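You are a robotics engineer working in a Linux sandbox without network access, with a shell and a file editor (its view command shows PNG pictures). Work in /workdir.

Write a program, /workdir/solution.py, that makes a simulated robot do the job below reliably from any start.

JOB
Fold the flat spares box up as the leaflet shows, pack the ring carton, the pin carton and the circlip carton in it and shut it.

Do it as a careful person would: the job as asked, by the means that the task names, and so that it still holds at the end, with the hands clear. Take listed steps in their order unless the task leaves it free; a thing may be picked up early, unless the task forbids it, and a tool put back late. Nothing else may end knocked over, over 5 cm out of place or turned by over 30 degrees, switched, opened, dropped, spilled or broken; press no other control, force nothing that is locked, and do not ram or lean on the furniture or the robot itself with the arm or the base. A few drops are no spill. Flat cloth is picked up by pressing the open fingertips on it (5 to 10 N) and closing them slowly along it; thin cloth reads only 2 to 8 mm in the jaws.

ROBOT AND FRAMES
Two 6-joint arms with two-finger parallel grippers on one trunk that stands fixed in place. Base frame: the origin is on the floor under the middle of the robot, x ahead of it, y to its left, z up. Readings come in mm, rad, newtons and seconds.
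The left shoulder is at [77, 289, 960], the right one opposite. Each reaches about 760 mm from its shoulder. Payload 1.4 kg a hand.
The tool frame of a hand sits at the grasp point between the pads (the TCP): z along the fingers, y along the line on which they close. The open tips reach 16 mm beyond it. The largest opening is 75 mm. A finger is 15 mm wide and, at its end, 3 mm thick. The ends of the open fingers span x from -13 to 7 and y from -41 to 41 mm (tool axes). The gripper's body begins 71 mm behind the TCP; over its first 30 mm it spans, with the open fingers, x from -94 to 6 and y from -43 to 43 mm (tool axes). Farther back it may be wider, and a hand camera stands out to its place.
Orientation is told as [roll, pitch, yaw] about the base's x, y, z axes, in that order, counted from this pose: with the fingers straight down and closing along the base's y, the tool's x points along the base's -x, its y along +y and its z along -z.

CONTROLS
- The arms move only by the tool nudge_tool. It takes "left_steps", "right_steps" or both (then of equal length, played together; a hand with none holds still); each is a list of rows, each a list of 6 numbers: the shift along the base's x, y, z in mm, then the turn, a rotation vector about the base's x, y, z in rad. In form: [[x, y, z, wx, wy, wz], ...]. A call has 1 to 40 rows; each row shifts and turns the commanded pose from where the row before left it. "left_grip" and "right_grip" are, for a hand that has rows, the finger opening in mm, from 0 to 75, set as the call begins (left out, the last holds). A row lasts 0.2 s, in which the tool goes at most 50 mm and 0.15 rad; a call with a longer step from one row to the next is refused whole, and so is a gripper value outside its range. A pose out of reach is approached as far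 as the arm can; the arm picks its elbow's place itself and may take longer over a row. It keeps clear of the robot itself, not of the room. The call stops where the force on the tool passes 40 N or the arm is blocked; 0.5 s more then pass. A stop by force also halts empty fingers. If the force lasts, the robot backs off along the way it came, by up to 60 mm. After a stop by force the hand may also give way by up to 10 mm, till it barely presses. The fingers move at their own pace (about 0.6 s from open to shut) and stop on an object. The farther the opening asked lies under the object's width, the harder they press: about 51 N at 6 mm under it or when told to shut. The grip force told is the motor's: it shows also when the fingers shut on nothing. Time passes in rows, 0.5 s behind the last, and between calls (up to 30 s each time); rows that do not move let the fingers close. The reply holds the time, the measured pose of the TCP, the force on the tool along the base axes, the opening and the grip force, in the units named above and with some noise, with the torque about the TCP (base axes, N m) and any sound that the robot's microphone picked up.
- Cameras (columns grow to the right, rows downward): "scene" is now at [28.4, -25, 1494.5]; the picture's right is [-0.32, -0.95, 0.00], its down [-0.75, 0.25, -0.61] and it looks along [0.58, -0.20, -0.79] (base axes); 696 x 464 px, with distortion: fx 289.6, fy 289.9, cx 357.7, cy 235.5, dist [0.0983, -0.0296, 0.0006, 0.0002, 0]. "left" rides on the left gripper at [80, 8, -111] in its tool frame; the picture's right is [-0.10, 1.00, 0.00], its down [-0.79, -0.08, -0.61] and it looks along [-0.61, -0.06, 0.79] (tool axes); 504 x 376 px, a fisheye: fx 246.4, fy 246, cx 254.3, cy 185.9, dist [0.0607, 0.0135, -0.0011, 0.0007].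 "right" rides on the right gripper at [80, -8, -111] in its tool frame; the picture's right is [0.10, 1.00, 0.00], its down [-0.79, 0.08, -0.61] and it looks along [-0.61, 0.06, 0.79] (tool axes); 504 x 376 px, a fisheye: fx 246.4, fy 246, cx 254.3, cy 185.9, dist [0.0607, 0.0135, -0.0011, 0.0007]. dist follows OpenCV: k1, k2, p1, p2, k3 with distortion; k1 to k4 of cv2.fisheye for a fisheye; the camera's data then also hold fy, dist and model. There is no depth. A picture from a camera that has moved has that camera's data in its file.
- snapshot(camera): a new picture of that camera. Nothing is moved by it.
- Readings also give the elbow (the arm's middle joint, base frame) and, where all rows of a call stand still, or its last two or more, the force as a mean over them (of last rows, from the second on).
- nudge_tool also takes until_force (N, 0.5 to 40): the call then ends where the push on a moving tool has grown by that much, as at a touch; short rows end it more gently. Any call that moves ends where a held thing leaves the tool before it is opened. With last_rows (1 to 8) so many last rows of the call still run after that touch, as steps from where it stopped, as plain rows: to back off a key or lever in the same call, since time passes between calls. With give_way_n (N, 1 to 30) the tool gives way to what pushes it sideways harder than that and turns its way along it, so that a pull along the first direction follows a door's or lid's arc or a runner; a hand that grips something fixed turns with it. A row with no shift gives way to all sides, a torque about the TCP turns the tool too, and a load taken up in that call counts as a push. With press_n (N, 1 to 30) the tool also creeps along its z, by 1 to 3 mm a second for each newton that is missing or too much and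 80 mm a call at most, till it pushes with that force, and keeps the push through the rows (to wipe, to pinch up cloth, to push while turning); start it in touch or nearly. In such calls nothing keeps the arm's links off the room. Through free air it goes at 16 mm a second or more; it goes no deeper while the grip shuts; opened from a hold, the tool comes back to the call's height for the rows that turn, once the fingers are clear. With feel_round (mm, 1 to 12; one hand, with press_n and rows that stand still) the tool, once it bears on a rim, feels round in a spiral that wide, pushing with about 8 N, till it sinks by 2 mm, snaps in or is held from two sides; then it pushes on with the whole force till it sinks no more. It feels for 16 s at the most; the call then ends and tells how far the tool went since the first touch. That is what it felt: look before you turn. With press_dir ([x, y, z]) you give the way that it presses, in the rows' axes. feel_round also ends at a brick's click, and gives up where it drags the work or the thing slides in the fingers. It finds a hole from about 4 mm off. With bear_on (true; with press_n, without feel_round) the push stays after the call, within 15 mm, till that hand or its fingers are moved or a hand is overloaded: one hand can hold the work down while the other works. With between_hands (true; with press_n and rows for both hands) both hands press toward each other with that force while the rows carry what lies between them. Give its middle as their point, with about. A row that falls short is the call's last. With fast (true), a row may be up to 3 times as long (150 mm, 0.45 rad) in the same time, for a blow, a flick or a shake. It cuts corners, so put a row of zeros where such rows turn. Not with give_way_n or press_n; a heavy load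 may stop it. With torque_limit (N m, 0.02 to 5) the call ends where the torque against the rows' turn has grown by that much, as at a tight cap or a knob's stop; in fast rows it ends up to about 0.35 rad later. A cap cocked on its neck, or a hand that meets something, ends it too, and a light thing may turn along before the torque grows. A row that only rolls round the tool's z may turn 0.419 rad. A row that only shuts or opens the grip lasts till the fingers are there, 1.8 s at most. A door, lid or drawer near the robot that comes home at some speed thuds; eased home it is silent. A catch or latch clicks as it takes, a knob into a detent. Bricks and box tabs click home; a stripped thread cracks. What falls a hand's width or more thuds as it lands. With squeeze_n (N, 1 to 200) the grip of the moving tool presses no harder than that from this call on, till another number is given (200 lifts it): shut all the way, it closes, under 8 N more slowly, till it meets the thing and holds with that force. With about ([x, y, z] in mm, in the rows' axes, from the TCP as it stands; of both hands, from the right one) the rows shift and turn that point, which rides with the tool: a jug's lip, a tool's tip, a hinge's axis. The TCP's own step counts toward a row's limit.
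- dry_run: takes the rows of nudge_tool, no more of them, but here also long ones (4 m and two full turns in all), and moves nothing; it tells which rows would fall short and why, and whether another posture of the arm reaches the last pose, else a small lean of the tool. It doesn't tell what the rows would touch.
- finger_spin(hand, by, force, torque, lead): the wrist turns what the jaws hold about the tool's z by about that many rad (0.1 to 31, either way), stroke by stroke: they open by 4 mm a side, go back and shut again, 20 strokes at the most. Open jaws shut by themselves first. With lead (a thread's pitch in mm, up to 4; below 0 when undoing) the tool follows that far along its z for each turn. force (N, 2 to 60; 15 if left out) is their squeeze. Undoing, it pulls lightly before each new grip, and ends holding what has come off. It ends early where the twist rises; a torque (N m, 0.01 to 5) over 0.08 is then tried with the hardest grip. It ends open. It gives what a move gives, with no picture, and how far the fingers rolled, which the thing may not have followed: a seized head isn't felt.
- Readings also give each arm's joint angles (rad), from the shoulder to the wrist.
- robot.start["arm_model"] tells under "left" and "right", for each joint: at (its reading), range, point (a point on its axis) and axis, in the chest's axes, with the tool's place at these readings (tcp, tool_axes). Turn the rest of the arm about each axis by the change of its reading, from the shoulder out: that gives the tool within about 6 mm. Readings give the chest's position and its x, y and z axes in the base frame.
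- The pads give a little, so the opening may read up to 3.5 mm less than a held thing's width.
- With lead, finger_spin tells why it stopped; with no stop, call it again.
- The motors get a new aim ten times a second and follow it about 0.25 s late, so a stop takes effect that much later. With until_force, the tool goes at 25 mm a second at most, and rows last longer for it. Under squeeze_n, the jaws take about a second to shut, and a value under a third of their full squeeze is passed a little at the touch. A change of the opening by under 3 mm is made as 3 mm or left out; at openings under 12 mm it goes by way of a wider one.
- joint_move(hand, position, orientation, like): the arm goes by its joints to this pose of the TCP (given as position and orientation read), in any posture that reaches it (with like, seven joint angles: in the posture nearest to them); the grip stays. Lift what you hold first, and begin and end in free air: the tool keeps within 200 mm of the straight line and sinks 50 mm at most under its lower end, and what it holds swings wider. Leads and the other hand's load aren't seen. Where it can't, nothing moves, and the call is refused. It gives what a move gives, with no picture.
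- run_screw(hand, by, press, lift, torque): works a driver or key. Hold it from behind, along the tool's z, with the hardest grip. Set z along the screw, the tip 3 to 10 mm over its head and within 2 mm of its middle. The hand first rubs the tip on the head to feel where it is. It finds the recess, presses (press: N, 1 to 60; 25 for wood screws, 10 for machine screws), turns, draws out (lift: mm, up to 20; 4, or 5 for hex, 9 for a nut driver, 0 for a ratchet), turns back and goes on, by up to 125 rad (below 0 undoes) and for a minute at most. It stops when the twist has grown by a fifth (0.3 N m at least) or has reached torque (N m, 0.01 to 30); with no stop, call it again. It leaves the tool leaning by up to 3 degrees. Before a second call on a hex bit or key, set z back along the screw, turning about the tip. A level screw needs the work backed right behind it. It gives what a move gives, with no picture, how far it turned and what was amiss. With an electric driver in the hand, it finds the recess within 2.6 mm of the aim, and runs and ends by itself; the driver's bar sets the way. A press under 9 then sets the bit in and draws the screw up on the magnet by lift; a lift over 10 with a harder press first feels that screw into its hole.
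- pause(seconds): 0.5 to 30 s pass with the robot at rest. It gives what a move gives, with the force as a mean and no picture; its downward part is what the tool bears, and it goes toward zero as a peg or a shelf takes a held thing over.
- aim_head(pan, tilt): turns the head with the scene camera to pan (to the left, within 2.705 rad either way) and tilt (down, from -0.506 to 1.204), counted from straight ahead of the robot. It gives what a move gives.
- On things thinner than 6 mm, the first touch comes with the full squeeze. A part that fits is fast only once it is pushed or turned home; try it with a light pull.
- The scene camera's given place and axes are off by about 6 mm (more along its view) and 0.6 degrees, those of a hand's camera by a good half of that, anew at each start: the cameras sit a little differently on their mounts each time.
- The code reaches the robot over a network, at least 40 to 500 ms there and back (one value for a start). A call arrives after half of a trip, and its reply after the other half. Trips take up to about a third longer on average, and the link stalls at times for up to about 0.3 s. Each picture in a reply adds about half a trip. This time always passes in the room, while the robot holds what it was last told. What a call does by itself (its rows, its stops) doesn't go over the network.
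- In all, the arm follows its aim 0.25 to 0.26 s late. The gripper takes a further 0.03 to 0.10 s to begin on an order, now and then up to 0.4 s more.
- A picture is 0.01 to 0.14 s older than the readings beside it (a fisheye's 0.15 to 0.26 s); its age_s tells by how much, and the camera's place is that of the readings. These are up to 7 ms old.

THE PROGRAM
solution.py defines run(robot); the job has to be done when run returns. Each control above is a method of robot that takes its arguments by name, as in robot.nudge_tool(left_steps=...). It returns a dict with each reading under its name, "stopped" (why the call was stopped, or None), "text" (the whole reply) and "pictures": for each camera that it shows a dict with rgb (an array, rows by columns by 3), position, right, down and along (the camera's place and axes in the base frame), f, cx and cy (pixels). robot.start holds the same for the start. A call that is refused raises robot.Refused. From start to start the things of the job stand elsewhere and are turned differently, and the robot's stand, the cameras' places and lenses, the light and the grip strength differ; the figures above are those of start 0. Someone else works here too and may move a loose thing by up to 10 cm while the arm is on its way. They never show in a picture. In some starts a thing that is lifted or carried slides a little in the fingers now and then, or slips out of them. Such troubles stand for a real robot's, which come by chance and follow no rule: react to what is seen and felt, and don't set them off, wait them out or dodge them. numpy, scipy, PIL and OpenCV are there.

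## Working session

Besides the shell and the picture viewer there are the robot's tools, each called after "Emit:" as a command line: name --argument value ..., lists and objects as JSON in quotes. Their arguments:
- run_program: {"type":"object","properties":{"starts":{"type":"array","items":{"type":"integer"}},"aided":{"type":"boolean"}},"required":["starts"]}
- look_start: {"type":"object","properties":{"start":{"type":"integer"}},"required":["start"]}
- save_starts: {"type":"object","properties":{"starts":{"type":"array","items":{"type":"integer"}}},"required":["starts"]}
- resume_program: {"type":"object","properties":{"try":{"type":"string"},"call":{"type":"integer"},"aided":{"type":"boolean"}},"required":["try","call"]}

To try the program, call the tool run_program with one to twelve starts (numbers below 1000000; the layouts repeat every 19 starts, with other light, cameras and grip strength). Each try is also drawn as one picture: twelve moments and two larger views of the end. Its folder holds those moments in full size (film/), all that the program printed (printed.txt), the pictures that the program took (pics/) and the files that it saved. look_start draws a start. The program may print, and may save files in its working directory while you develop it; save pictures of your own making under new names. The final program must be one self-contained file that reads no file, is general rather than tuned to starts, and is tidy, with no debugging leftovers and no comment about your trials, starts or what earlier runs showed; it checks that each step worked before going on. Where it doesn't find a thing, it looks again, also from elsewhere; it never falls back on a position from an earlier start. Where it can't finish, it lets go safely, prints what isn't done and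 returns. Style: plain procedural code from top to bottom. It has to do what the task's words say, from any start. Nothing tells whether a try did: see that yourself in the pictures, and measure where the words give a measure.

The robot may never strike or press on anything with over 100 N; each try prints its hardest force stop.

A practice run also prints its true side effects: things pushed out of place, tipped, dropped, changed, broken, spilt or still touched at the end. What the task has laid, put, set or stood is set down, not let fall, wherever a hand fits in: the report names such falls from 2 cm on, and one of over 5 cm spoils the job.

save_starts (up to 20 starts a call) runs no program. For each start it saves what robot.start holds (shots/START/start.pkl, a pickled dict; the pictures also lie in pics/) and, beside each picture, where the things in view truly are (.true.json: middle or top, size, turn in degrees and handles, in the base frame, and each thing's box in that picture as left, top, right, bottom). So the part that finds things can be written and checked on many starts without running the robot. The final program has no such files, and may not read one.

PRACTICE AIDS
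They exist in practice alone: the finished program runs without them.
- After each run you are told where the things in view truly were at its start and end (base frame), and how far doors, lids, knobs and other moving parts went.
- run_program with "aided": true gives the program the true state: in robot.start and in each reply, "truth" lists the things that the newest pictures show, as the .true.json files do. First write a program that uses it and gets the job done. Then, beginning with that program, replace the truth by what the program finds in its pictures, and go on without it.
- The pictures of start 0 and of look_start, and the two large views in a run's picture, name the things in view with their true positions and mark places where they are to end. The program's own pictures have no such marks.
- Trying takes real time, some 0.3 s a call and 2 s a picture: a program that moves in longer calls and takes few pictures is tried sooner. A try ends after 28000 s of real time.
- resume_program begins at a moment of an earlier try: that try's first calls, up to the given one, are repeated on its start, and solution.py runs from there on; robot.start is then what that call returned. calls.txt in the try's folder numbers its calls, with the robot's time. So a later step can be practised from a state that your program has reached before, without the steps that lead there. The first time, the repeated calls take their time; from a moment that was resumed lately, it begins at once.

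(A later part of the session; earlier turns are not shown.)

```bash
cd /workdir && ls && cat dev/pry.py && wc -l src/* && cat build.py && cat p
```

```text
build.py
dev
p
pics
runs
shots
solution.py
src
start0
PRY_FORCE, PRY_OPENING = 20.0, 70.0
def pry_rots(job, s, base, phis):
    axis = box_pose(job.x)[1] @ PANELS[INDEX["side" + TAG[s]]].axis
    return turn(np.asarray(phis, float)[:, None] * axis) @ base
def pry_tips(job, s, base, opening):
    """inner and outer fingertip in the tool frame"""
    corner = lowest_point(base) * [1, 0, 1]
    out = np.sign(base[:, 1] @ box_pose(job.x)[1][:, 0] * s) * EY * opening / 2
    return corner - out, corner + out
def pry_wrench(rots, tip, force):
    force=np.broadcast_to(force,(len(rots),3))
    return np.hstack([force, np.cross(rots @ (tip - TIP), force)])
def plan_pry(job, s):
    best=NO_PLAN; name="side"+TAG[s]
    for v in (0,-35,35):
      for lean in range(-40,41,8):
        for twist in (90,270):
          base=tool_choices(box_heading(job,-s*EX)+4*DEG*np.sign(lean),[0],[lean],[twist],False)[0]
          rots=pry_rots(job,s,base,np.array([-5,-5,8,20])*DEG); inner,outer=pry_tips(job,s,base,PRY_OPENING)
          pos=in_box(job,[s*78,v,1.5])+np.outer([25,0,0,0],EZ)-rots@inner
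          w=pry_wrench(rots,inner,-PRY_FORCE*EZ); w[0]=0
          for hand in HANDS:
            r=path_costs(job,hand,pos[None],rots[None],PRY_OPENING,[present_panels(job)]*4,w,[name])
            if len(r.keep) and r.costs[0]+3*(1+base[2,2])+abs(v)/100<best.total: best=SimpleNamespace(hand=hand,total=r.costs[0]+3*(1+base[2,2])+abs(v)/100,rot=base,at=v,lean=lean)
    return best
def pry_test(job):
  for s in sorted(TAG,key=lambda s:plan_pry(job,s).total):
    plan=plan_pry(job,s); key='s'+TAG[s]; name='side'+TAG[s]
    if plan.total>6: print('no plan',s,plan.total); continue
    hand=plan.hand; arm=job.arms[hand]; print('PLAN',s,hand,'%.1f'%plan.total,plan.at,plan.lean); park(job,OTHER[hand])
    for S in (5,7,9,12):
      try:
        inner,outer=pry_tips(job,s,plan.rot,PRY_OPENING); rot=pry_rots(job,s,plan.rot,[-5.5*DEG])[0]
        travel(job,hand,at_tip(in_box(job,[s*149,plan.at,20]),rot,outer),PRY_OPENING); glance(job,hand)
        touch_down(job,hand,in_box(job,[s*149,plan.at,-1.5]),rot,outer)
        def show(tag):
            i,o=pry_tips(job,s,plan.rot,arm.opening); i,o=tipbox(job,hand,i),tipbox(job,hand,o)
            return '%s[w%.1f I %.1f %.1f O %.1f %.1f t%.0f]'%(tag,arm.opening,s*i[0],i[2],s*o[0],o[2],tr(key))
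        out=show('down'); foot=tip_place(job,hand,outer)
        rots=np.repeat(rot[None],6,0); mid=(inner+outer)/2
        follow(job,{hand:(foot-rots@outer,rots)},pushes={hand:pry_wrench(rots,outer,np.outer([.15,.3,.5,.7,.87,1],-PRY_FORCE*EZ))}); out+=show('press')
        z0=tip_place(job,hand,outer)[2]
        for k,phi in enumerate(np.arange(-4.7,2,.8)):
            rots=pry_rots(job,s,plan.rot,[phi*DEG]*2); cop=outer+(inner-outer)*min((k+1)/5,1)
            follow(job,{hand:(foot+max(phi+2.5,0)*DEG*70*EZ-rots@outer,rots)},pushes={hand:pry_wrench(rots,cop,-PRY_FORCE*EZ)})
            i,o=tipbox(job,hand,inner),tipbox(job,hand,outer); out+=' %.1f/%.1f'%(i[2],o[2])
            if tip_place(job,hand,outer)[2]>z0+.5 and k>0: break
            z0=min(z0,tip_place(job,hand,outer)[2])
        print('S',S,out); pivot=tip_place(job,hand,inner); arm.gripping=True
        send(job,{hand:arm.aim[None]},{hand:PRY_OPENING-16},rest=6,squeeze_n=S); out=show('shut')+'g%.1f'%job.reply[hand+'_grip_force']
        inner=pry_tips(job,s,plan.rot,arm.opening)[0]
        for a,b in ((phi,4),(4,8),(8,13),(13,19)):
            rots=pry_rots(job,s,plan.rot,np.linspace(a,b,4)[1:]*DEG)
            st=follow(job,{hand:(pivot-rots@inner,rots)},pushes={hand:pry_wrench(rots,inner,-PRY_FORCE*EZ)}); out+=show(str(b))+(st or '')
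        print('   ',out); wait(job,2); got=tr(key)
        rots=pry_rots(job,s,plan.rot,np.linspace(19,5,6)*DEG)
        follow(job,{hand:(pivot-rots@inner,rots)},pushes={hand:pry_wrench(rots,inner,np.outer(np.linspace(1,.5,6),-PRY_FORCE*EZ))})
        open_jaws(job,hand,WIDE); arm.holds=np.zeros(3); stand_off(job,hand)
        expect(job,name,5*DEG,12*DEG); loosen(job,3); glance(job,hand)
        if got>16: break
      except (Failed,job.robot.Refused) as e:
        print('failed',str(e)[:90]); let_go(job); look_again(job)
DEV_STEPS=[('survey',survey),('raise_sides',pry_test)]
   303 src/a_base.py
   217 src/b_state.py
   258 src/c_vision.py
   150 src/d_things.py
   196 src/e_motion.py
   205 src/f_clear.py
   134 src/g_survey.py
   170 src/h_hold.py
   269 src/i_fold.py
   180 src/j_slide.py
   222 src/k_walls.py
   185 src/l_lid.py
   191 src/m_pack.py
   194 src/n_shut.py
    90 src/z_dev.py
  2964 total
#!/usr/bin/env python3
"""build.py EXPERIMENT [RUN LABEL]: joins src/*.py and a dev script into solution.py"""
import sys,glob,base64,pickle
parts=[f for f in sorted(glob.glob('/workdir/src/[a-y]_*.py'))]
s=''.join(open(f).read() for f in parts)
if sys.argv[1]!='final':
    res='None'
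    if len(sys.argv)>2:
        d=sorted(glob.glob('/workdir/runs/'+(sys.argv[2] if '_' in sys.argv[2] else '%03d_*'%int(sys.argv[2]))))[0]
        b=open(f'{d}/ckpt_{sys.argv[3]}.pkl','rb').read()
        res=repr((sys.argv[4] if len(sys.argv)>4 else '',base64.b64encode(b).decode())); print('resume',d.split('/')[-1],'call',pickle.loads(b)[0])
    s+='\n\nRESUME = '+res+'\n'+open('/workdir/src/z_dev.py').read()+open('/workdir/dev/common.py').read()+'\n\n'+open(f'/workdir/dev/{sys.argv[1]}.py').read()
open('/workdir/solution.py','w').write(s.rstrip()+'\n')
compile(s,'solution.py','exec')
import os,builtins,dis,types
os.makedirs('/tmp/chk',exist_ok=True); os.chdir('/tmp/chk'); g={'__name__':'x'}; code=compile(s,'solution.py','exec'); exec(code,g)
def names(c):
    for i in dis.get_instructions(c):
        if i.opname=='LOAD_GLOBAL' and i.argval not in g and not hasattr(builtins,i.argval): print('UNDEFINED',i.argval,'in',c.co_name)
    for k in c.co_consts:
        if isinstance(k,types.CodeType): names(k)
names(code)
#!/bin/bash
n=${1:-$(ls /workdir/runs | tail -1 | cut -c1-3)}
for d in /workdir/runs/${n}*; do echo "== $(basename $d)"; grep -v '^$' $d/out.txt | grep -E "${3:-.}" | cut -c1-${2:-230}; done
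```

```bash
cd /workdir && ./build.py pry 076_start2 raise_sides
```

```text
resume 076_start2 call 32
```

Emit:
resume_program --try "076_start2" --call 32 --aided true

```text
start 2: the program ran to its end; ended at 174 s after 62 calls; force stops 0; side effects: none; picture: runs/077_start2/film.png
truly, at the start (base frame, mm): flat spares box middle [437.0, 122.0, 741.0], turned 14.0 degrees; ring carton middle [409.0, -154.0, 749.0], turned -121.0 degrees; flat spares box inside top [437.0, 124.0, 743.0], turned 14.0 degrees; pin carton middle [487.0, -105.0, 750.0], turned 123.0 degrees; circlip carton middle [289.0, -77.0, 749.0], turned 168.0 degrees; flat spares box left back ear middle [297.0, 184.0, 741.0], turned to 0.0 degrees (shut 90.0, open 0.0); flat spares box back wall middle [413.0, 215.0, 741.0], turned to -0.0 degrees (shut 90.0, open 0.0); flat spares box left side middle [320.0, 92.0, 741.0], turned to 0.0 degrees (shut 90.0, open 0.0); flat spares box left lid wing middle [283.0, 278.0, 741.0], turned to 0.0 degrees (shut 90.0, open 0.0); flat spares box lid middle [391.0, 302.0, 741.0], turned to -0.0 degrees (shut 90.0, open 0.0); flat spares box left front ear middle [344.0, -2.0, 741.0], turned to -0.0 degrees (shut 90.0, open 0.0); flat spares box front wall middle [461.0, 29.0, 741.0], turned to -0.0 degrees (shut 90.0, open 0.0); flat spares box inner wall middle [474.0, -23.0, 741.0], turned to -0.0 degrees (shut 90.0, open 0.0); flat spares box right back ear middle [530.0, 244.0, 741.0], turned to 0.0 degrees (shut 90.0, open 0.0); flat spares box wall top middle [468.0, 3.0, 741.0], turned to -0.0 degrees (shut 90.0, open 0.0); flat spares box right side middle [554.0, 152.0, 741.0], turned to 0.0 degrees (shut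 90.0, open 0.0)
truly, at the end (base frame, mm): flat spares box middle [438.0, 123.0, 742.0], turned 15.0 degrees; ring carton middle [409.0, -154.0, 749.0], turned -121.0 degrees; flat spares box inside top [437.0, 124.0, 743.0], turned 15.0 degrees; pin carton middle [487.0, -105.0, 750.0], turned 123.0 degrees; circlip carton middle [289.0, -77.0, 749.0], turned 168.0 degrees; flat spares box lid flap middle [368.0, 386.0, 741.0], turned to 0.0 degrees (shut 90.0, open 0.0); flat spares box left lid wing middle [283.0, 277.0, 742.0], turned to 0.0 degrees (shut 90.0, open 0.0); flat spares box lid middle [390.0, 303.0, 742.0], turned to -0.0 degrees (shut 90.0, open 0.0); flat spares box left back ear middle [297.0, 184.0, 746.0], turned to 0.0 degrees (shut 90.0, open 0.0); flat spares box back wall middle [413.0, 215.0, 742.0], turned to 0.0 degrees (shut 90.0, open 0.0); flat spares box right lid wing middle [496.0, 334.0, 742.0], turned to -0.0 degrees (shut 90.0, open 0.0); flat spares box right back ear middle [530.0, 245.0, 742.0], turned to 0.0 degrees (shut 90.0, open 0.0); flat spares box left side middle [322.0, 92.0, 746.0], turned to 11.1 degrees (shut 90.0, open 0.0)
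truly, parts that move: flat spares box left back ear turns from 90 (shut) to 0 (open) degrees: 0 at the start, 0 to 0 on the way, 0 at the end; flat spares box back wall turns from 90 (shut) to 0 (open) degrees: -0 at the start, -0 to -0 on the way, 0 at the end; flat spares box left side turns from 90 (shut) to 0 (open) degrees: 0 at the start, 0 to 30.3 on the way, 11.1 at the end; flat spares box left lid wing turns from 90 (shut) to 0 (open) degrees: 0 at the start, 0 to 0 on the way, 0 at the end; flat spares box lid turns from 90 (shut) to 0 (open) degrees: -0 at the start, -0 to -0 on the way, -0 at the end; flat spares box left front ear turns from 90 (shut) to 0 (open) degrees: -0 at the start, -0 to -0 on the way, 0 at the end; flat spares box front wall turns from 90 (shut) to 0 (open) degrees: -0 at the start, -0 to -0 on the way, 0 at the end; flat spares box inner wall turns from 90 (shut) to 0 (open) degrees: -0 at the start, -0 to -0 on the way, -0 at the end
```

```bash
cd /workdir && ./p "" 330
```

```text
== 077_start2
--- raise_sides at call 32, clock 64
PLAN -1 left 0.0 0 0
  34 l 76/81 box 437 122 y14 (+7 -9 -1)
S 5 down[w69.9 I 80.4 6.5 O 150.0 0.0 t0]press[w69.9 I 81.4 6.9 O 151.0 0.1 t0] 5.6/0.6 4.2/0.7
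    shut[w64.2 I 84.4 3.4 O 148.6 0.9 t0]g3.74[w60.6 I 84.1 3.4 O 144.6 7.9 t7]8[w60.4 I 84.5 3.7 O 144.3 12.0 t12]13[w55.3 I 84.7 4.1 O 138.6 16.6 t0]19[w55.1 I 85.2 4.7 O 137.3 22.6 t0]
  51 l 78/81 91/93 85/94 box 437 122 y15 (+6 -9 -2)
  53 l 80/82 box 437 122 y15 (+7 -9 -1)
S 7 down[w69.9 I 80.2 6.3 O 149.8 -0.1 t0]press[w69.7 I 81.2 7.2 O 150.6 0.6 t0] 6.2/0.5 4.9/0.8 4.3/1.1
    shut[w63.3 I 84.0 3.5 O 147.2 1.1 t-0]g6.74[w63.1 I 82.4 3.8 O 145.3 8.3 t9]8[w62.5 I 82.9 3.6 O 144.8 12.6 t14]13[w53.4 I 83.0 4.2 O 135.0 16.3 t1]19[w53.2 I 83.2 4.7 O 133.6 21.8 t1]
  71 l 78/80 91/93 87/96 box 437 122 y15 (+6 -8 -1)
  73 l 79/81 box 437 122 y15 (+7 -8 -1)
S 9 down[w69.5 I 80.9 6.4 O 150.1 0.1 t1]press[w69.5 I 81.6 7.4 O 150.8 0.8 t1] 6.1/0.8 5.2/0.6 4.5/1.1 3.7/1.2
    shut[w66.1 I 79.8 3.8 O 145.9 1.3 t1]g11.04[w65.7 I 79.0 3.9 O 144.6 7.5 t8]8[w65.4 I 78.8 4.3 O 143.6 12.6 t14]13[w64.8 I 78.4 4.6 O 141.7 18.4 t21]19[w63.6 I 78.5 5.0 O 138.9 25.1 t30]
  92 l 74/77 90/93 79/88 box 438 123 y15 (+5 -9 -1) s- 11
no plan 1 11.140290839241935
--- end at call 92, clock 165
```

```bash
cd /workdir && cat src/a_base.py src/e_motion.py
```

```text
"""Folds a flat mailer box, packs three cartons in it and shuts it.

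Lengths are in mm and angles in rad unless a name says otherwise. A pose is a
pair (position, rotation matrix) in the robot's base frame. The box frame has
its origin in the middle of the floor panel, u along the creases of the front
and back walls, v toward the lid and w up.
"""
from types import SimpleNamespace

import cv2
import numpy as np
from scipy.spatial.transform import Rotation

HANDS = ("left", "right")
OTHER = {"left": "right", "right": "left"}
EX, EY, EZ = np.eye(3)
DOWN = np.diag([-1.0, 1.0, -1.0])
DEG = np.pi / 180


class Failed(Exception):
    """A step of the job could not be done."""


# ---------------------------------------------------------------- geometry

def unit(v):
    v = np.asarray(v, float)
    return v / np.maximum(np.linalg.norm(v, axis=-1, keepdims=True), 1e-12)


def turn(rotvec):
    return Rotation.from_rotvec(rotvec).as_matrix()


def turn_between(start, end):
    return Rotation.from_matrix(end @ np.swapaxes(start, -1, -2)).as_rotvec()


def spin(axis, angle):
    """Rotation matrices about base axis 0, 1 or 2."""
    angle = np.asarray(angle, float)
    i, j = (axis + 1) % 3, (axis + 2) % 3
    m = np.zeros(angle.shape + (3, 3))
    m[..., axis, axis] = 1
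    m[..., i, i] = m[..., j, j] = np.cos(angle)
    m[..., j, i] = np.sin(angle)
    m[..., i, j] = -np.sin(angle)
    return m


def place(pose, points):
    return np.asarray(points, float) @ pose[1].T + pose[0]


def local(pose, points):
    return (np.asarray(points, float) - pose[0]) @ pose[1]


def turned(rot, points):
    return np.einsum("...ij,nj->...ni", rot, points)


def heading_of(way):
    return np.arctan2(way[1], way[0])


def between(table, at):
    """Rows of a table at fractional indices."""
    return np.stack([np.interp(at, np.arange(len(table)), column) for column in table.T], -1)


def wrap(angle):
    return (angle + np.pi) % (2 * np.pi) - np.pi


def project(lens, pose, points):
    """Pixels of base-frame points for a camera at pose."""
    q = local(pose, points)
    d = lens["dist"]
    if lens["model"] == "fisheye":
        r = np.hypot(q[..., 0], q[..., 1])
        angle = np.minimum(np.arctan2(r, q[..., 2]), 1.9)
        t = angle ** 2
        scale = angle * (1 + t * (d[0] + t * (d[1] + t * (d[2] + t * d[3])))) / np.maximum(r, 1e-9)
        x, y = q[..., 0] * scale, q[..., 1] * scale
    else:
        depth = np.maximum(q[..., 2], 1.0)
        a, b = q[..., 0] / depth, q[..., 1] / depth
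        t = np.minimum(a * a + b * b, 3.0)
        k = 1 + t * (d[0] + t * (d[1] + t * d[4]))
        x = a * k + 2 * d[2] * a * b + d[3] * (t + 2 * a * a)
        y = b * k + 2 * d[3] * a * b + d[2] * (t + 2 * b * b)
    return np.stack([lens["f"] * x + lens["cx"], lens["fy"] * y + lens["cy"]], -1)


def told_pose(picture):
    u, _, vt = np.linalg.svd(np.array([picture[k] for k in ("right", "down", "along")], float).T)
    return np.array(picture["position"], float), u @ vt


# ---------------------------------------------------------------- the arms

ARM_BASE = {"left": np.array([60.0, 300.0, 960.0]), "right": np.array([60.0, -300.0, 960.0])}
SHOULDER, UPPER_ARM, WRIST_DROP = 20.0, 264.0, 74.0
FOREARM = np.array([245.0, 0.0, 60.0])
WRIST_IN_TOOL = np.array([-44.0, 0.0, -166.3])
JOINT_LOW = np.array([-2.5, -1.536, 0.035, -1.536, -1.536, -2.059])
JOINT_HIGH = np.array([2.5, 2.059, 3.054, 1.536, 1.536, 2.059])
LINK_MASS = np.array([1.3, 0.95, 0.45, 0.4, 0.75])


def chain(hand, q):
    """Tool position and rotation, and a point on and the axis of each joint."""
    q = np.asarray(q, float)
    yaw = spin(2, q[..., 0])
    fore = q[..., 1] + q[..., 2] - np.pi / 2
    pitch = yaw @ spin(1, fore + q[..., 3] - np.pi / 2)
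    side = pitch @ spin(0, q[..., 4])
    rot = side @ spin(2, q[..., 5]) @ DOWN
    shoulder = ARM_BASE[hand] + yaw[..., 0] * SHOULDER
    elbow = shoulder + (yaw @ spin(1, q[..., 1]))[..., 2] * UPPER_ARM
    knuckle = elbow + yaw @ spin(1, fore) @ FOREARM
    wrist = knuckle - pitch[..., 2] * WRIST_DROP
    points = np.stack([ARM_BASE[hand] + 0 * wrist, shoulder, elbow, knuckle, wrist, wrist], -2)
    axes = np.stack([yaw[..., 2], yaw[..., 1], yaw[..., 1], yaw[..., 1], pitch[..., 0], side[..., 2]], -2)
    return wrist - rot @ WRIST_IN_TOOL, rot, points, axes


def solve_joints(hand, position, rot):
    """Joint angles for tool poses, and how far (rad) they stay inside their ranges."""
    wrist = position + rot @ WRIST_IN_TOOL - ARM_BASE[hand]
    q0 = np.arctan2(wrist[..., 1], wrist[..., 0])
    m = spin(2, -q0) @ rot @ DOWN
    q4 = -np.arcsin(np.clip(m[..., 1, 2], -1, 1))
    pitch = np.arctan2(m[..., 0, 2], m[..., 2, 2])
    q5 = np.arctan2(m[..., 1, 0], m[..., 1, 1])
    r = np.hypot(wrist[..., 0], wrist[..., 1]) - SHOULDER + WRIST_DROP * np.sin(pitch)
    z = wrist[..., 2] + WRIST_DROP * np.cos(pitch)
    fore = np.linalg.norm(FOREARM)
    cos_bend = (r * r + z * z - UPPER_ARM ** 2 - fore ** 2) / (2 * UPPER_ARM * fore)
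    bend = np.arccos(np.clip(cos_bend, -1, 1))
    q1 = np.arctan2(r, z) - np.arctan2(fore * np.sin(bend), UPPER_ARM + fore * np.cos(bend))
    q2 = bend + np.arctan2(FOREARM[2], FOREARM[0])
    q = np.stack([q0, q1, q2, pitch - q1 - q2 + np.pi, q4, q5], -1)
    room = np.minimum(q - JOINT_LOW, JOINT_HIGH - q).min(-1)
    return q, np.minimum(room, bend - 0.2 - np.maximum(cos_bend - 1, 0) * 3)


def gravity_load(hand, q):
    """Rough torque (N m) of the arm's weight about each joint."""
    tool, _, points, axes = chain(hand, q)
    ends = np.concatenate([points[..., 1:5, :], (0.75 * points[..., 5, :] + 0.25 * tool)[..., None, :],
                           (0.45 * points[..., 5, :] + 0.55 * tool)[..., None, :]], -2)
    middles = (ends[..., :-1, :] + ends[..., 1:, :]) / 2
    lever = middles[..., None, :, :] - points[..., :, None, :]
    carried = np.arange(1, 6)[None, :] >= np.arange(6)[:, None]
    moment = (lever * (carried * LINK_MASS)[..., None]).sum(-2)
    return -9.81e-3 * (moment[..., 1] * axes[..., 0] - moment[..., 0] * axes[..., 1])


def twist_matrix(points, axes, at):
    """Shift and turn of the point at for a unit turn about each axis."""
    return np.vstack([np.cross(axes, at - points).T, axes.T])


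# The hand, in tool axes. A finger is a claw: rows give z, its x from and to, and its thickness.
FINGER = np.array([[16, -5, 6, 2.5], [8, -11, 6.7, 3.5], [0, -18, 7.3, 6], [-10, -27, 8, 8.5], [-22, -37, 9, 12],
                   [-40, -55, 10.5, 19], [-50, -75, 11.5, 24], [-62, -94, 12, 25]])
TIP = np.array([0.5, 0.0, 16.0])


def finger_points(opening, side):
    z = np.array([16, 12, 8, 4, 0, -5, -10, -16, -22, -28, -34, -40, -45, -50, -56, -62.0])
    back, front, thick = (np.interp(-z, -FINGER[:, 0], FINGER[:, k]) for k in (1, 2, 3))
    return np.array([[x, side * (opening / 2 + y), z[i]] for i in range(len(z))
                     for x in np.linspace(back[i], front[i], 2 + int((front[i] - back[i]) / 25))
                     for y in (0, thick[i])])


def grid_points(xs, ys, zs):
    return np.stack(np.meshgrid(xs, ys, zs), -1).reshape(-1, 3).astype(float)


PALM = grid_points(np.linspace(-94, 15, 5), np.linspace(-48, 48, 5), [-63, -92])
BARREL = np.array([[-44 + 32 * np.cos(a), 32 * np.sin(a), z]
                   for a in np.arange(8) * np.pi / 4 for z in (-120, -160, -195)])
CAMERA_BODY = np.vstack([grid_points([68, 108], [-25, 25], [-102, -142]), grid_points([15, 40], [-6, 6], [-120])])


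def hand_parts(opening):
    return [finger_points(opening, 1), finger_points(opening, -1), PALM, BARREL, CAMERA_BODY]


# ---------------------------------------------------------------- the box

HALF_CARD = 1.5
WALL_U, WALL_V, WALL_H = 96.5, 71.5, 48.1


def mirrored(half):
    return half + [(-u, v) for u, v in half[::-1]]


def box_panels():
    """Name, parent, a point of its crease, the way it extends from there, and its flat outline."""
    panels = [("floor", None, (0, 0), (0, 0), mirrored([(96.5, -71.5), (96.5, 71.5)]))]
    for s, tag in ((-1, "-"), (1, "+")):
        side = [(96.5, -68.3), (144.6, -68.3), (144.6, 68.3), (96.5, 68.3)]
        front = [(99.8, -68.3), (99.8, -126.8), (132, -126.8), (142.7, -107), (142.7, -68.3)]
        back = [(99.8, 68.3), (142.4, 68.3), (142.4, 105), (132.2, 124), (99.8, 124)]
        panels += [("side" + tag, "floor", (s * 96.5, 0), (s, 0), [(s * u, v) for u, v in side]),
                   ("front ear" + tag, "side" + tag, (0, -68.3), (0, -1), [(s * u, v) for u, v in front]),
                   ("back ear" + tag, "side" + tag, (0, 68.3), (0, 1), [(s * u, v) for u, v in back])]
    panels += [("front", "floor", (0, -71.5), (0, -1), mirrored([(97.8, -119.6), (97.8, -71.5)])),
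               ("rim", "front", (0, -119.6), (0, -1), mirrored([(94, -126.6), (94, -119.6)])),
               ("inner", "rim", (0, -126.6), (0, -1), mirrored([(91, -170.6), (94, -126.6)])),
               ("back", "floor", (0, 71.5), (0, 1), mirrored([(96, 71.5), (96, 119.6)])),
               ("lid", "back", (0, 119.6), (0, 1), mirrored([(92, 119.6), (92, 252.6)])),
               ("flap", "lid", (0, 252.6), (0, 1), mirrored([(86, 252.6), (75.5, 292)]))]
    wing = [(92, 127), (104, 130.5), (112, 138.3), (122, 152.3), (131.4, 171), (131.4, 231), (92, 245)]
    for s, tag in ((-1, "-"), (1, "+")):
        panels.append(("wing" + tag, "lid", (s * 92, 0), (s, 0), [(s * u, v) for u, v in wing]))
    names = [p[0] for p in panels]
    made = []
    for name, parent, point, way, outline in panels:
        corners = np.array(outline, float)
        ahead = np.roll(corners, -1, 0) - corners
        normals = unit(ahead[:, ::-1] * [1, -1])
        normals *= np.sign(((corners - corners.mean(0)) * normals).sum(1))[:, None]
        index = len(made)
        made.append(SimpleNamespace(
            name=name, parent=names.index(parent) if parent else -1, point=np.array([*point, 0.0]),
            way=np.array([*way, 0.0]), axis=np.cross([*way, 0.0], EZ), corners=corners, normals=normals,
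            limits=(corners * normals).sum(1),
            line=(made[names.index(parent)].line + [index]) if parent else []))
    return made


PANELS = box_panels()
INDEX = {p.name: i for i, p in enumerate(PANELS)}
TAG = {-1: "-", 1: "+"}
FRONT_PANELS = ("front", "rim", "inner", "front ear-", "front ear+")
LOCKED_PANELS = FRONT_PANELS + ("side-", "side+")
MOVED_BY = np.array([[k in p.line for k in range(1, len(PANELS))] for p in PANELS])


def panel_poses(box, folds):
    """Pose of every panel's flat coordinates; folds has the crease angle of each panel but the floor."""
    poses = [box]
    for panel, angle in zip(PANELS[1:], folds):
        rot = turn(panel.axis * angle)
        parent = poses[panel.parent]
        poses.append((place(parent, panel.point - rot @ panel.point), parent[1] @ rot))
    return poses


def outside(panel, flat_points):
    """How far points of a panel's plane lie outside its outline (below 0: inside)."""
    beyond = panel.normals @ flat_points[..., :2].reshape(-1, 2).T - panel.limits[:, None]
    return beyond.max(0).reshape(flat_points.shape[:-1])


def panel_distance(panel, pose, points):
    q = local(pose, points)
    return np.sqrt(np.maximum(outside(panel, q), 0) ** 2 + q[..., 2] ** 2) - HALF_CARD


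def ray_depths(poses, eye, points, grow=0.0):
    """For each panel, where the rays from eye meet it, as a share of the way to points."""
    depths = np.full((len(PANELS), len(points)), np.inf)
    for k, (panel, pose) in enumerate(zip(PANELS, poses)):
        start = local(pose, eye)
        way = (points - eye) @ pose[1]
        share = -start[2] / np.where(np.abs(way[:, 2]) < 1e-9, 1e-9, way[:, 2])
        hit = (share > 0) & (outside(panel, start + way * share[:, None]) < grow)
        depths[k, hit] = share[hit]
    return depths


def outline_samples(step=5.0):
    """Points on the panels' edges: panel, place, outward normal, and whether the edge is a crease."""
    rows = []
    for k, panel in enumerate(PANELS):
        for a, b, normal in zip(panel.corners, np.roll(panel.corners, -1, 0), panel.normals):
            length = np.linalg.norm(b - a)
            beyond = (a + b) / 2 + 0.5 * normal
            own = k > 0 and outside(PANELS[panel.parent], beyond) < 0
            if any(c.parent == k and outside(c, beyond) < 0 for c in PANELS) or length < 9:
                continue
            for s in np.linspace(3, length - 3, max(2, int(length / step))):
                p = a + (b - a) * s / length
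                if panel.name == "inner" and normal[1] < -0.9:
                    if min(abs(abs(p[0]) - 35.5), abs(abs(p[0]) - 68.5)) < 3:
                        continue
                    p = p - [0, 3.1 * (35.5 < abs(p[0]) < 68.5)]
                rows.append([k, *p, 0, *normal, 0, own])
    rows = np.array(rows)
    return SimpleNamespace(panel=rows[:, 0].astype(int), at=rows[:, 1:4], normal=rows[:, 4:7], crease=rows[:, 7] > 0)


EDGES = outline_samples()

# ---------------------------------------------------------------- moving

ROW_SHIFT, ROW_TURN = 46.0, 0.14
MOST_LEAD = 84.0  # how far the motors' aim may lie beyond the hand before the arm counts as blocked


def lead_size(leads):
    """A lead counts for more if it is upward."""
    return np.linalg.norm(leads + 20 * EZ, axis=-1)


def lead_joints(job, hand, path):
    """Aims that make the joints follow path in spite of their friction, and the way each last went."""
    arm = job.arms[hand]
    lag = joint_lag(job, hand, path)
    play = arm_errors(job, hand)[0][5]
    before, way = arm.q + play * arm.way - JOINT_FLEX * joint_strain(job, hand), arm.way.copy()
    aims = []
    for q, dead in zip(path, lag):
        way = np.clip(way + (q - before) / 0.0015, -1, 1)
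        aims.append(q + way * (dead - play))
        before = q
    return np.array(aims), way


def rows_for(hand, aims):
    """Splits each step between aims so that no row is too long. Returns the number of rows for each step."""
    position, rot = chain(hand, aims)[:2]
    shift = np.linalg.norm(np.diff(position, axis=0), axis=1)
    angle = np.linalg.norm(turn_between(rot[:-1], rot[1:]), axis=1)
    return np.maximum(np.ceil(np.maximum(shift / ROW_SHIFT, angle / ROW_TURN) * 1.04), 1).astype(int)


def send(job, aims, grips=None, rest=0, **options):
    """Plays joint aims (the same number for each hand named). Returns why it stopped early, or None."""
    aims = {hand: np.vstack([job.arms[hand].aim, a, np.repeat(a[-1:], rest, 0)]) for hand, a in aims.items()}
    parts = np.max([rows_for(hand, a) for hand, a in aims.items()], 0)
    times = np.r_[0, np.concatenate([k + np.arange(1, n + 1) / n for k, n in enumerate(parts)])]
    for first in range(0, len(times) - 1, 40):
        call = dict(options)
        for hand in aims:
            some = between(aims[hand], times[first:first + 41])
            position, rot = chain(hand, some)[:2]
            rows = np.hstack([np.diff(position, axis=0), turn_between(rot[:-1], rot[1:])])
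            call[hand + "_steps"] = rows.round(6).tolist()
            if first == 0 and grips and grips.get(hand) is not None:
                call[hand + "_grip"] = float(grips[hand])
            job.arms[hand].aim = some[-1]
        reply = job.robot.nudge_tool(**call)
        take_reply(job, reply)
        if reply["stopped"] or "out of reach" in reply["text"]:
            for hand in aims:
                job.arms[hand].aim, job.arms[hand].lost = job.arms[hand].q.copy(), 0.03
            return reply["stopped"] or "out of reach"
    return None


def within_lead(hand, q, aims, offsets, most=MOST_LEAD):
    """The aims with as much of the offsets as keeps them near enough to the joints q."""
    shares = np.linspace(1, 0, 26)[:, None, None]
    sizes = lead_size(chain(hand, aims + shares * offsets)[0] - chain(hand, q)[0])
    return aims + shares[np.argmax((sizes < most) | (shares[..., 0] == 0), 0), 0] * offsets


def follow(job, paths, grips=None, rest=0, free=False, pushes=None, beside=None, **options):
    """Moves true hands through poses, one for each row. With free, nothing touches them at the end."""
    aims, ways, starts = dict(beside or {}), {}, {}
    for hand, (positions, rots) in paths.items():
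        q, room = motor_joints(job, hand, positions, rots)
        if room.min() < -0.03:
            raise Failed(f"the {hand} hand cannot reach where it is needed")
        aims[hand], ways[hand] = lead_joints(job, hand, q)
        if pushes and hand in pushes:
            aims[hand] = within_lead(hand, q, aims[hand], push_offset(hand, q, pushes[hand]))
        aims[hand] = np.clip(aims[hand], JOINT_LOW + 0.005, JOINT_HIGH - 0.005)
        starts[hand] = np.vstack([job.arms[hand].q, q])
    stopped = send(job, aims, grips, rest, **options)
    for hand in paths:
        job.arms[hand].way = ways[hand]
        if free and not stopped:
            learn_lag(job, hand, starts[hand])
    return stopped


def learn_lag(job, hand, path):
    """After a free move, corrects the aim that the robot is thought to hold, by where the joints came to rest."""
    arm = job.arms[hand]
    went = np.array([(path[-1] - path[k]) * arm.way for k in range(max(len(path) - 4, 0), len(path) - 1)]).max(0)
    clear = went > 0.006 + 2 * (arm.lost > 0.01) * JOINT_LAG
    lag = joint_lag(job, hand, arm.q)
    miss = (arm.aim - arm.q - arm.way * lag) * clear
    gain = arm.lost ** 2 / (arm.lost ** 2 + 0.003 ** 2)
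    arm.aim = arm.aim - gain * miss
    arm.lag_scale = np.clip(arm.lag_scale + 0.08 * (1 - gain) * miss * arm.way / lag, 0.6, 1.6)
    arm.lost = np.hypot(np.sqrt(1 - gain * clear) * arm.lost, 0.0005)


def push_offset(hand, q, pushes):
    """How far beyond q the joints have to be aimed for the fingertips to press with these forces (N).

    Three more columns, if there are any, give a moment (N mm).
    """
    pushes = np.asarray(pushes, float)[..., None, :]
    position, rot, points, axes = chain(hand, q)
    torques = (np.cross(axes, (position + rot @ TIP)[..., None, :] - points) * pushes[..., :3]).sum(-1)
    if pushes.shape[-1] > 3:
        torques = torques + (axes * pushes[..., 3:]).sum(-1)
    return torques / 1000 * (1 / JOINT_STIFFNESS + JOINT_FLEX)


def line(start, end, step=25.0, tip=TIP, rows=None):
    """Poses from start (left out) to end that move the point tip along a straight line."""
    a, b = place(start, tip), place(end, tip)
    rotvec = turn_between(start[1], end[1])
    rows = rows or int(max(np.linalg.norm(b - a) / step, np.linalg.norm(rotvec) / min(step / 220, 0.11))) + 1
    share = np.arange(1, rows + 1)[:, None] / rows
    rots = turn(share * rotvec) @ start[1]
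    return a + share * (b - a) - rots @ tip, rots


def at_tip(point, rot, tip=TIP):
    return np.asarray(point, float) - rot @ tip, rot


def joined(*paths):
    return np.concatenate([p[0] for p in paths]), np.concatenate([p[1] for p in paths])


def settle(job, hand, pose, tip=TIP, within=1.2, tries=4):
    """Corrects a free hand till the point tip is where pose puts it."""
    for _ in range(tries):
        if np.linalg.norm(tip_place(job, hand, tip) - place(pose, tip)) < within:
            break
        follow(job, {hand: line(tool_pose(job, hand), pose, tip=tip, rows=1)}, free=True)


def slide(job, hand, pose, step=25.0, grip=None, tip=TIP, free=True, **options):
    return follow(job, {hand: line(tool_pose(job, hand), pose, step, tip)}, {hand: grip}, free=free, **options)


def through(job, hand, points, rot, tip, forces=None, brace=None, **options):
    """Takes the tool's point tip through points, one for each row, while the holding hand bears the forces brace."""
    points = np.asarray(points, float)
    path = (points - rot @ tip, np.broadcast_to(rot, (len(points), 3, 3)))
    helper, beside = job.arms[OTHER[hand]], {}
    if brace is not None and helper.holds is not None:
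        offsets = push_offset(OTHER[hand], helper.q, np.asarray(brace) * [-0.6, -0.6, 0])
        beside[OTHER[hand]] = within_lead(OTHER[hand], helper.q, helper.hold_aim, offsets, MOST_LEAD + 15)
    if follow(job, {hand: path}, pushes=None if forces is None else {hand: np.asarray(forces)}, beside=beside, **options):
        raise Failed(f"the {hand} hand was stopped at the box")


def wait(job, seconds):
    take_reply(job, job.robot.pause(seconds=seconds))


def shut_jaws(job, hand, squeeze):
    """Grips with a squeeze (N). Returns the opening."""
    arm = job.arms[hand]
    arm.gripping = True
    send(job, {hand: arm.aim[None]}, {hand: 0}, rest=8, squeeze_n=squeeze)
    return arm.opening


def open_jaws(job, hand, opening):
    arm = job.arms[hand]
    for _ in range(3):
        send(job, {hand: arm.aim[None]}, {hand: opening}, rest=2, squeeze_n=200)
        if arm.opening > opening - 6:
            arm.gripping, arm.load = False, None
            return
    raise Failed(f"the {hand} hand does not open")


def tool_choices(toward, tilts, leans, twists, sift=True):
    """Rotations whose fingertips tilt toward a heading and lean across it (degrees)."""
    tilt, lean, twist = grid_points(tilts, leans, twists).T * DEG
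    rots = spin(2, toward) @ spin(1, -tilt) @ spin(0, lean) @ spin(2, twist) @ DOWN
    return rots[rots[:, 2, 2] < -0.62] if sift else rots


def hand_rotation(heading, lean, lean_heading=None):
    """The fingers' tips lean toward lean_heading; upright, the camera looks toward heading."""
    lean_heading = heading if lean_heading is None else lean_heading
    return spin(2, lean_heading) @ spin(1, -np.asarray(lean)) @ spin(2, heading - np.asarray(lean_heading)) @ DOWN


def bearing(hand, point):
    return heading_of(point[:2] - ARM_BASE[hand][:2])


def park_pose(hand):
    side = np.sign(ARM_BASE[hand][1])
    return np.array([310.0, side * 380, 1040.0]), hand_rotation(side * 0.3, 0.33)
```

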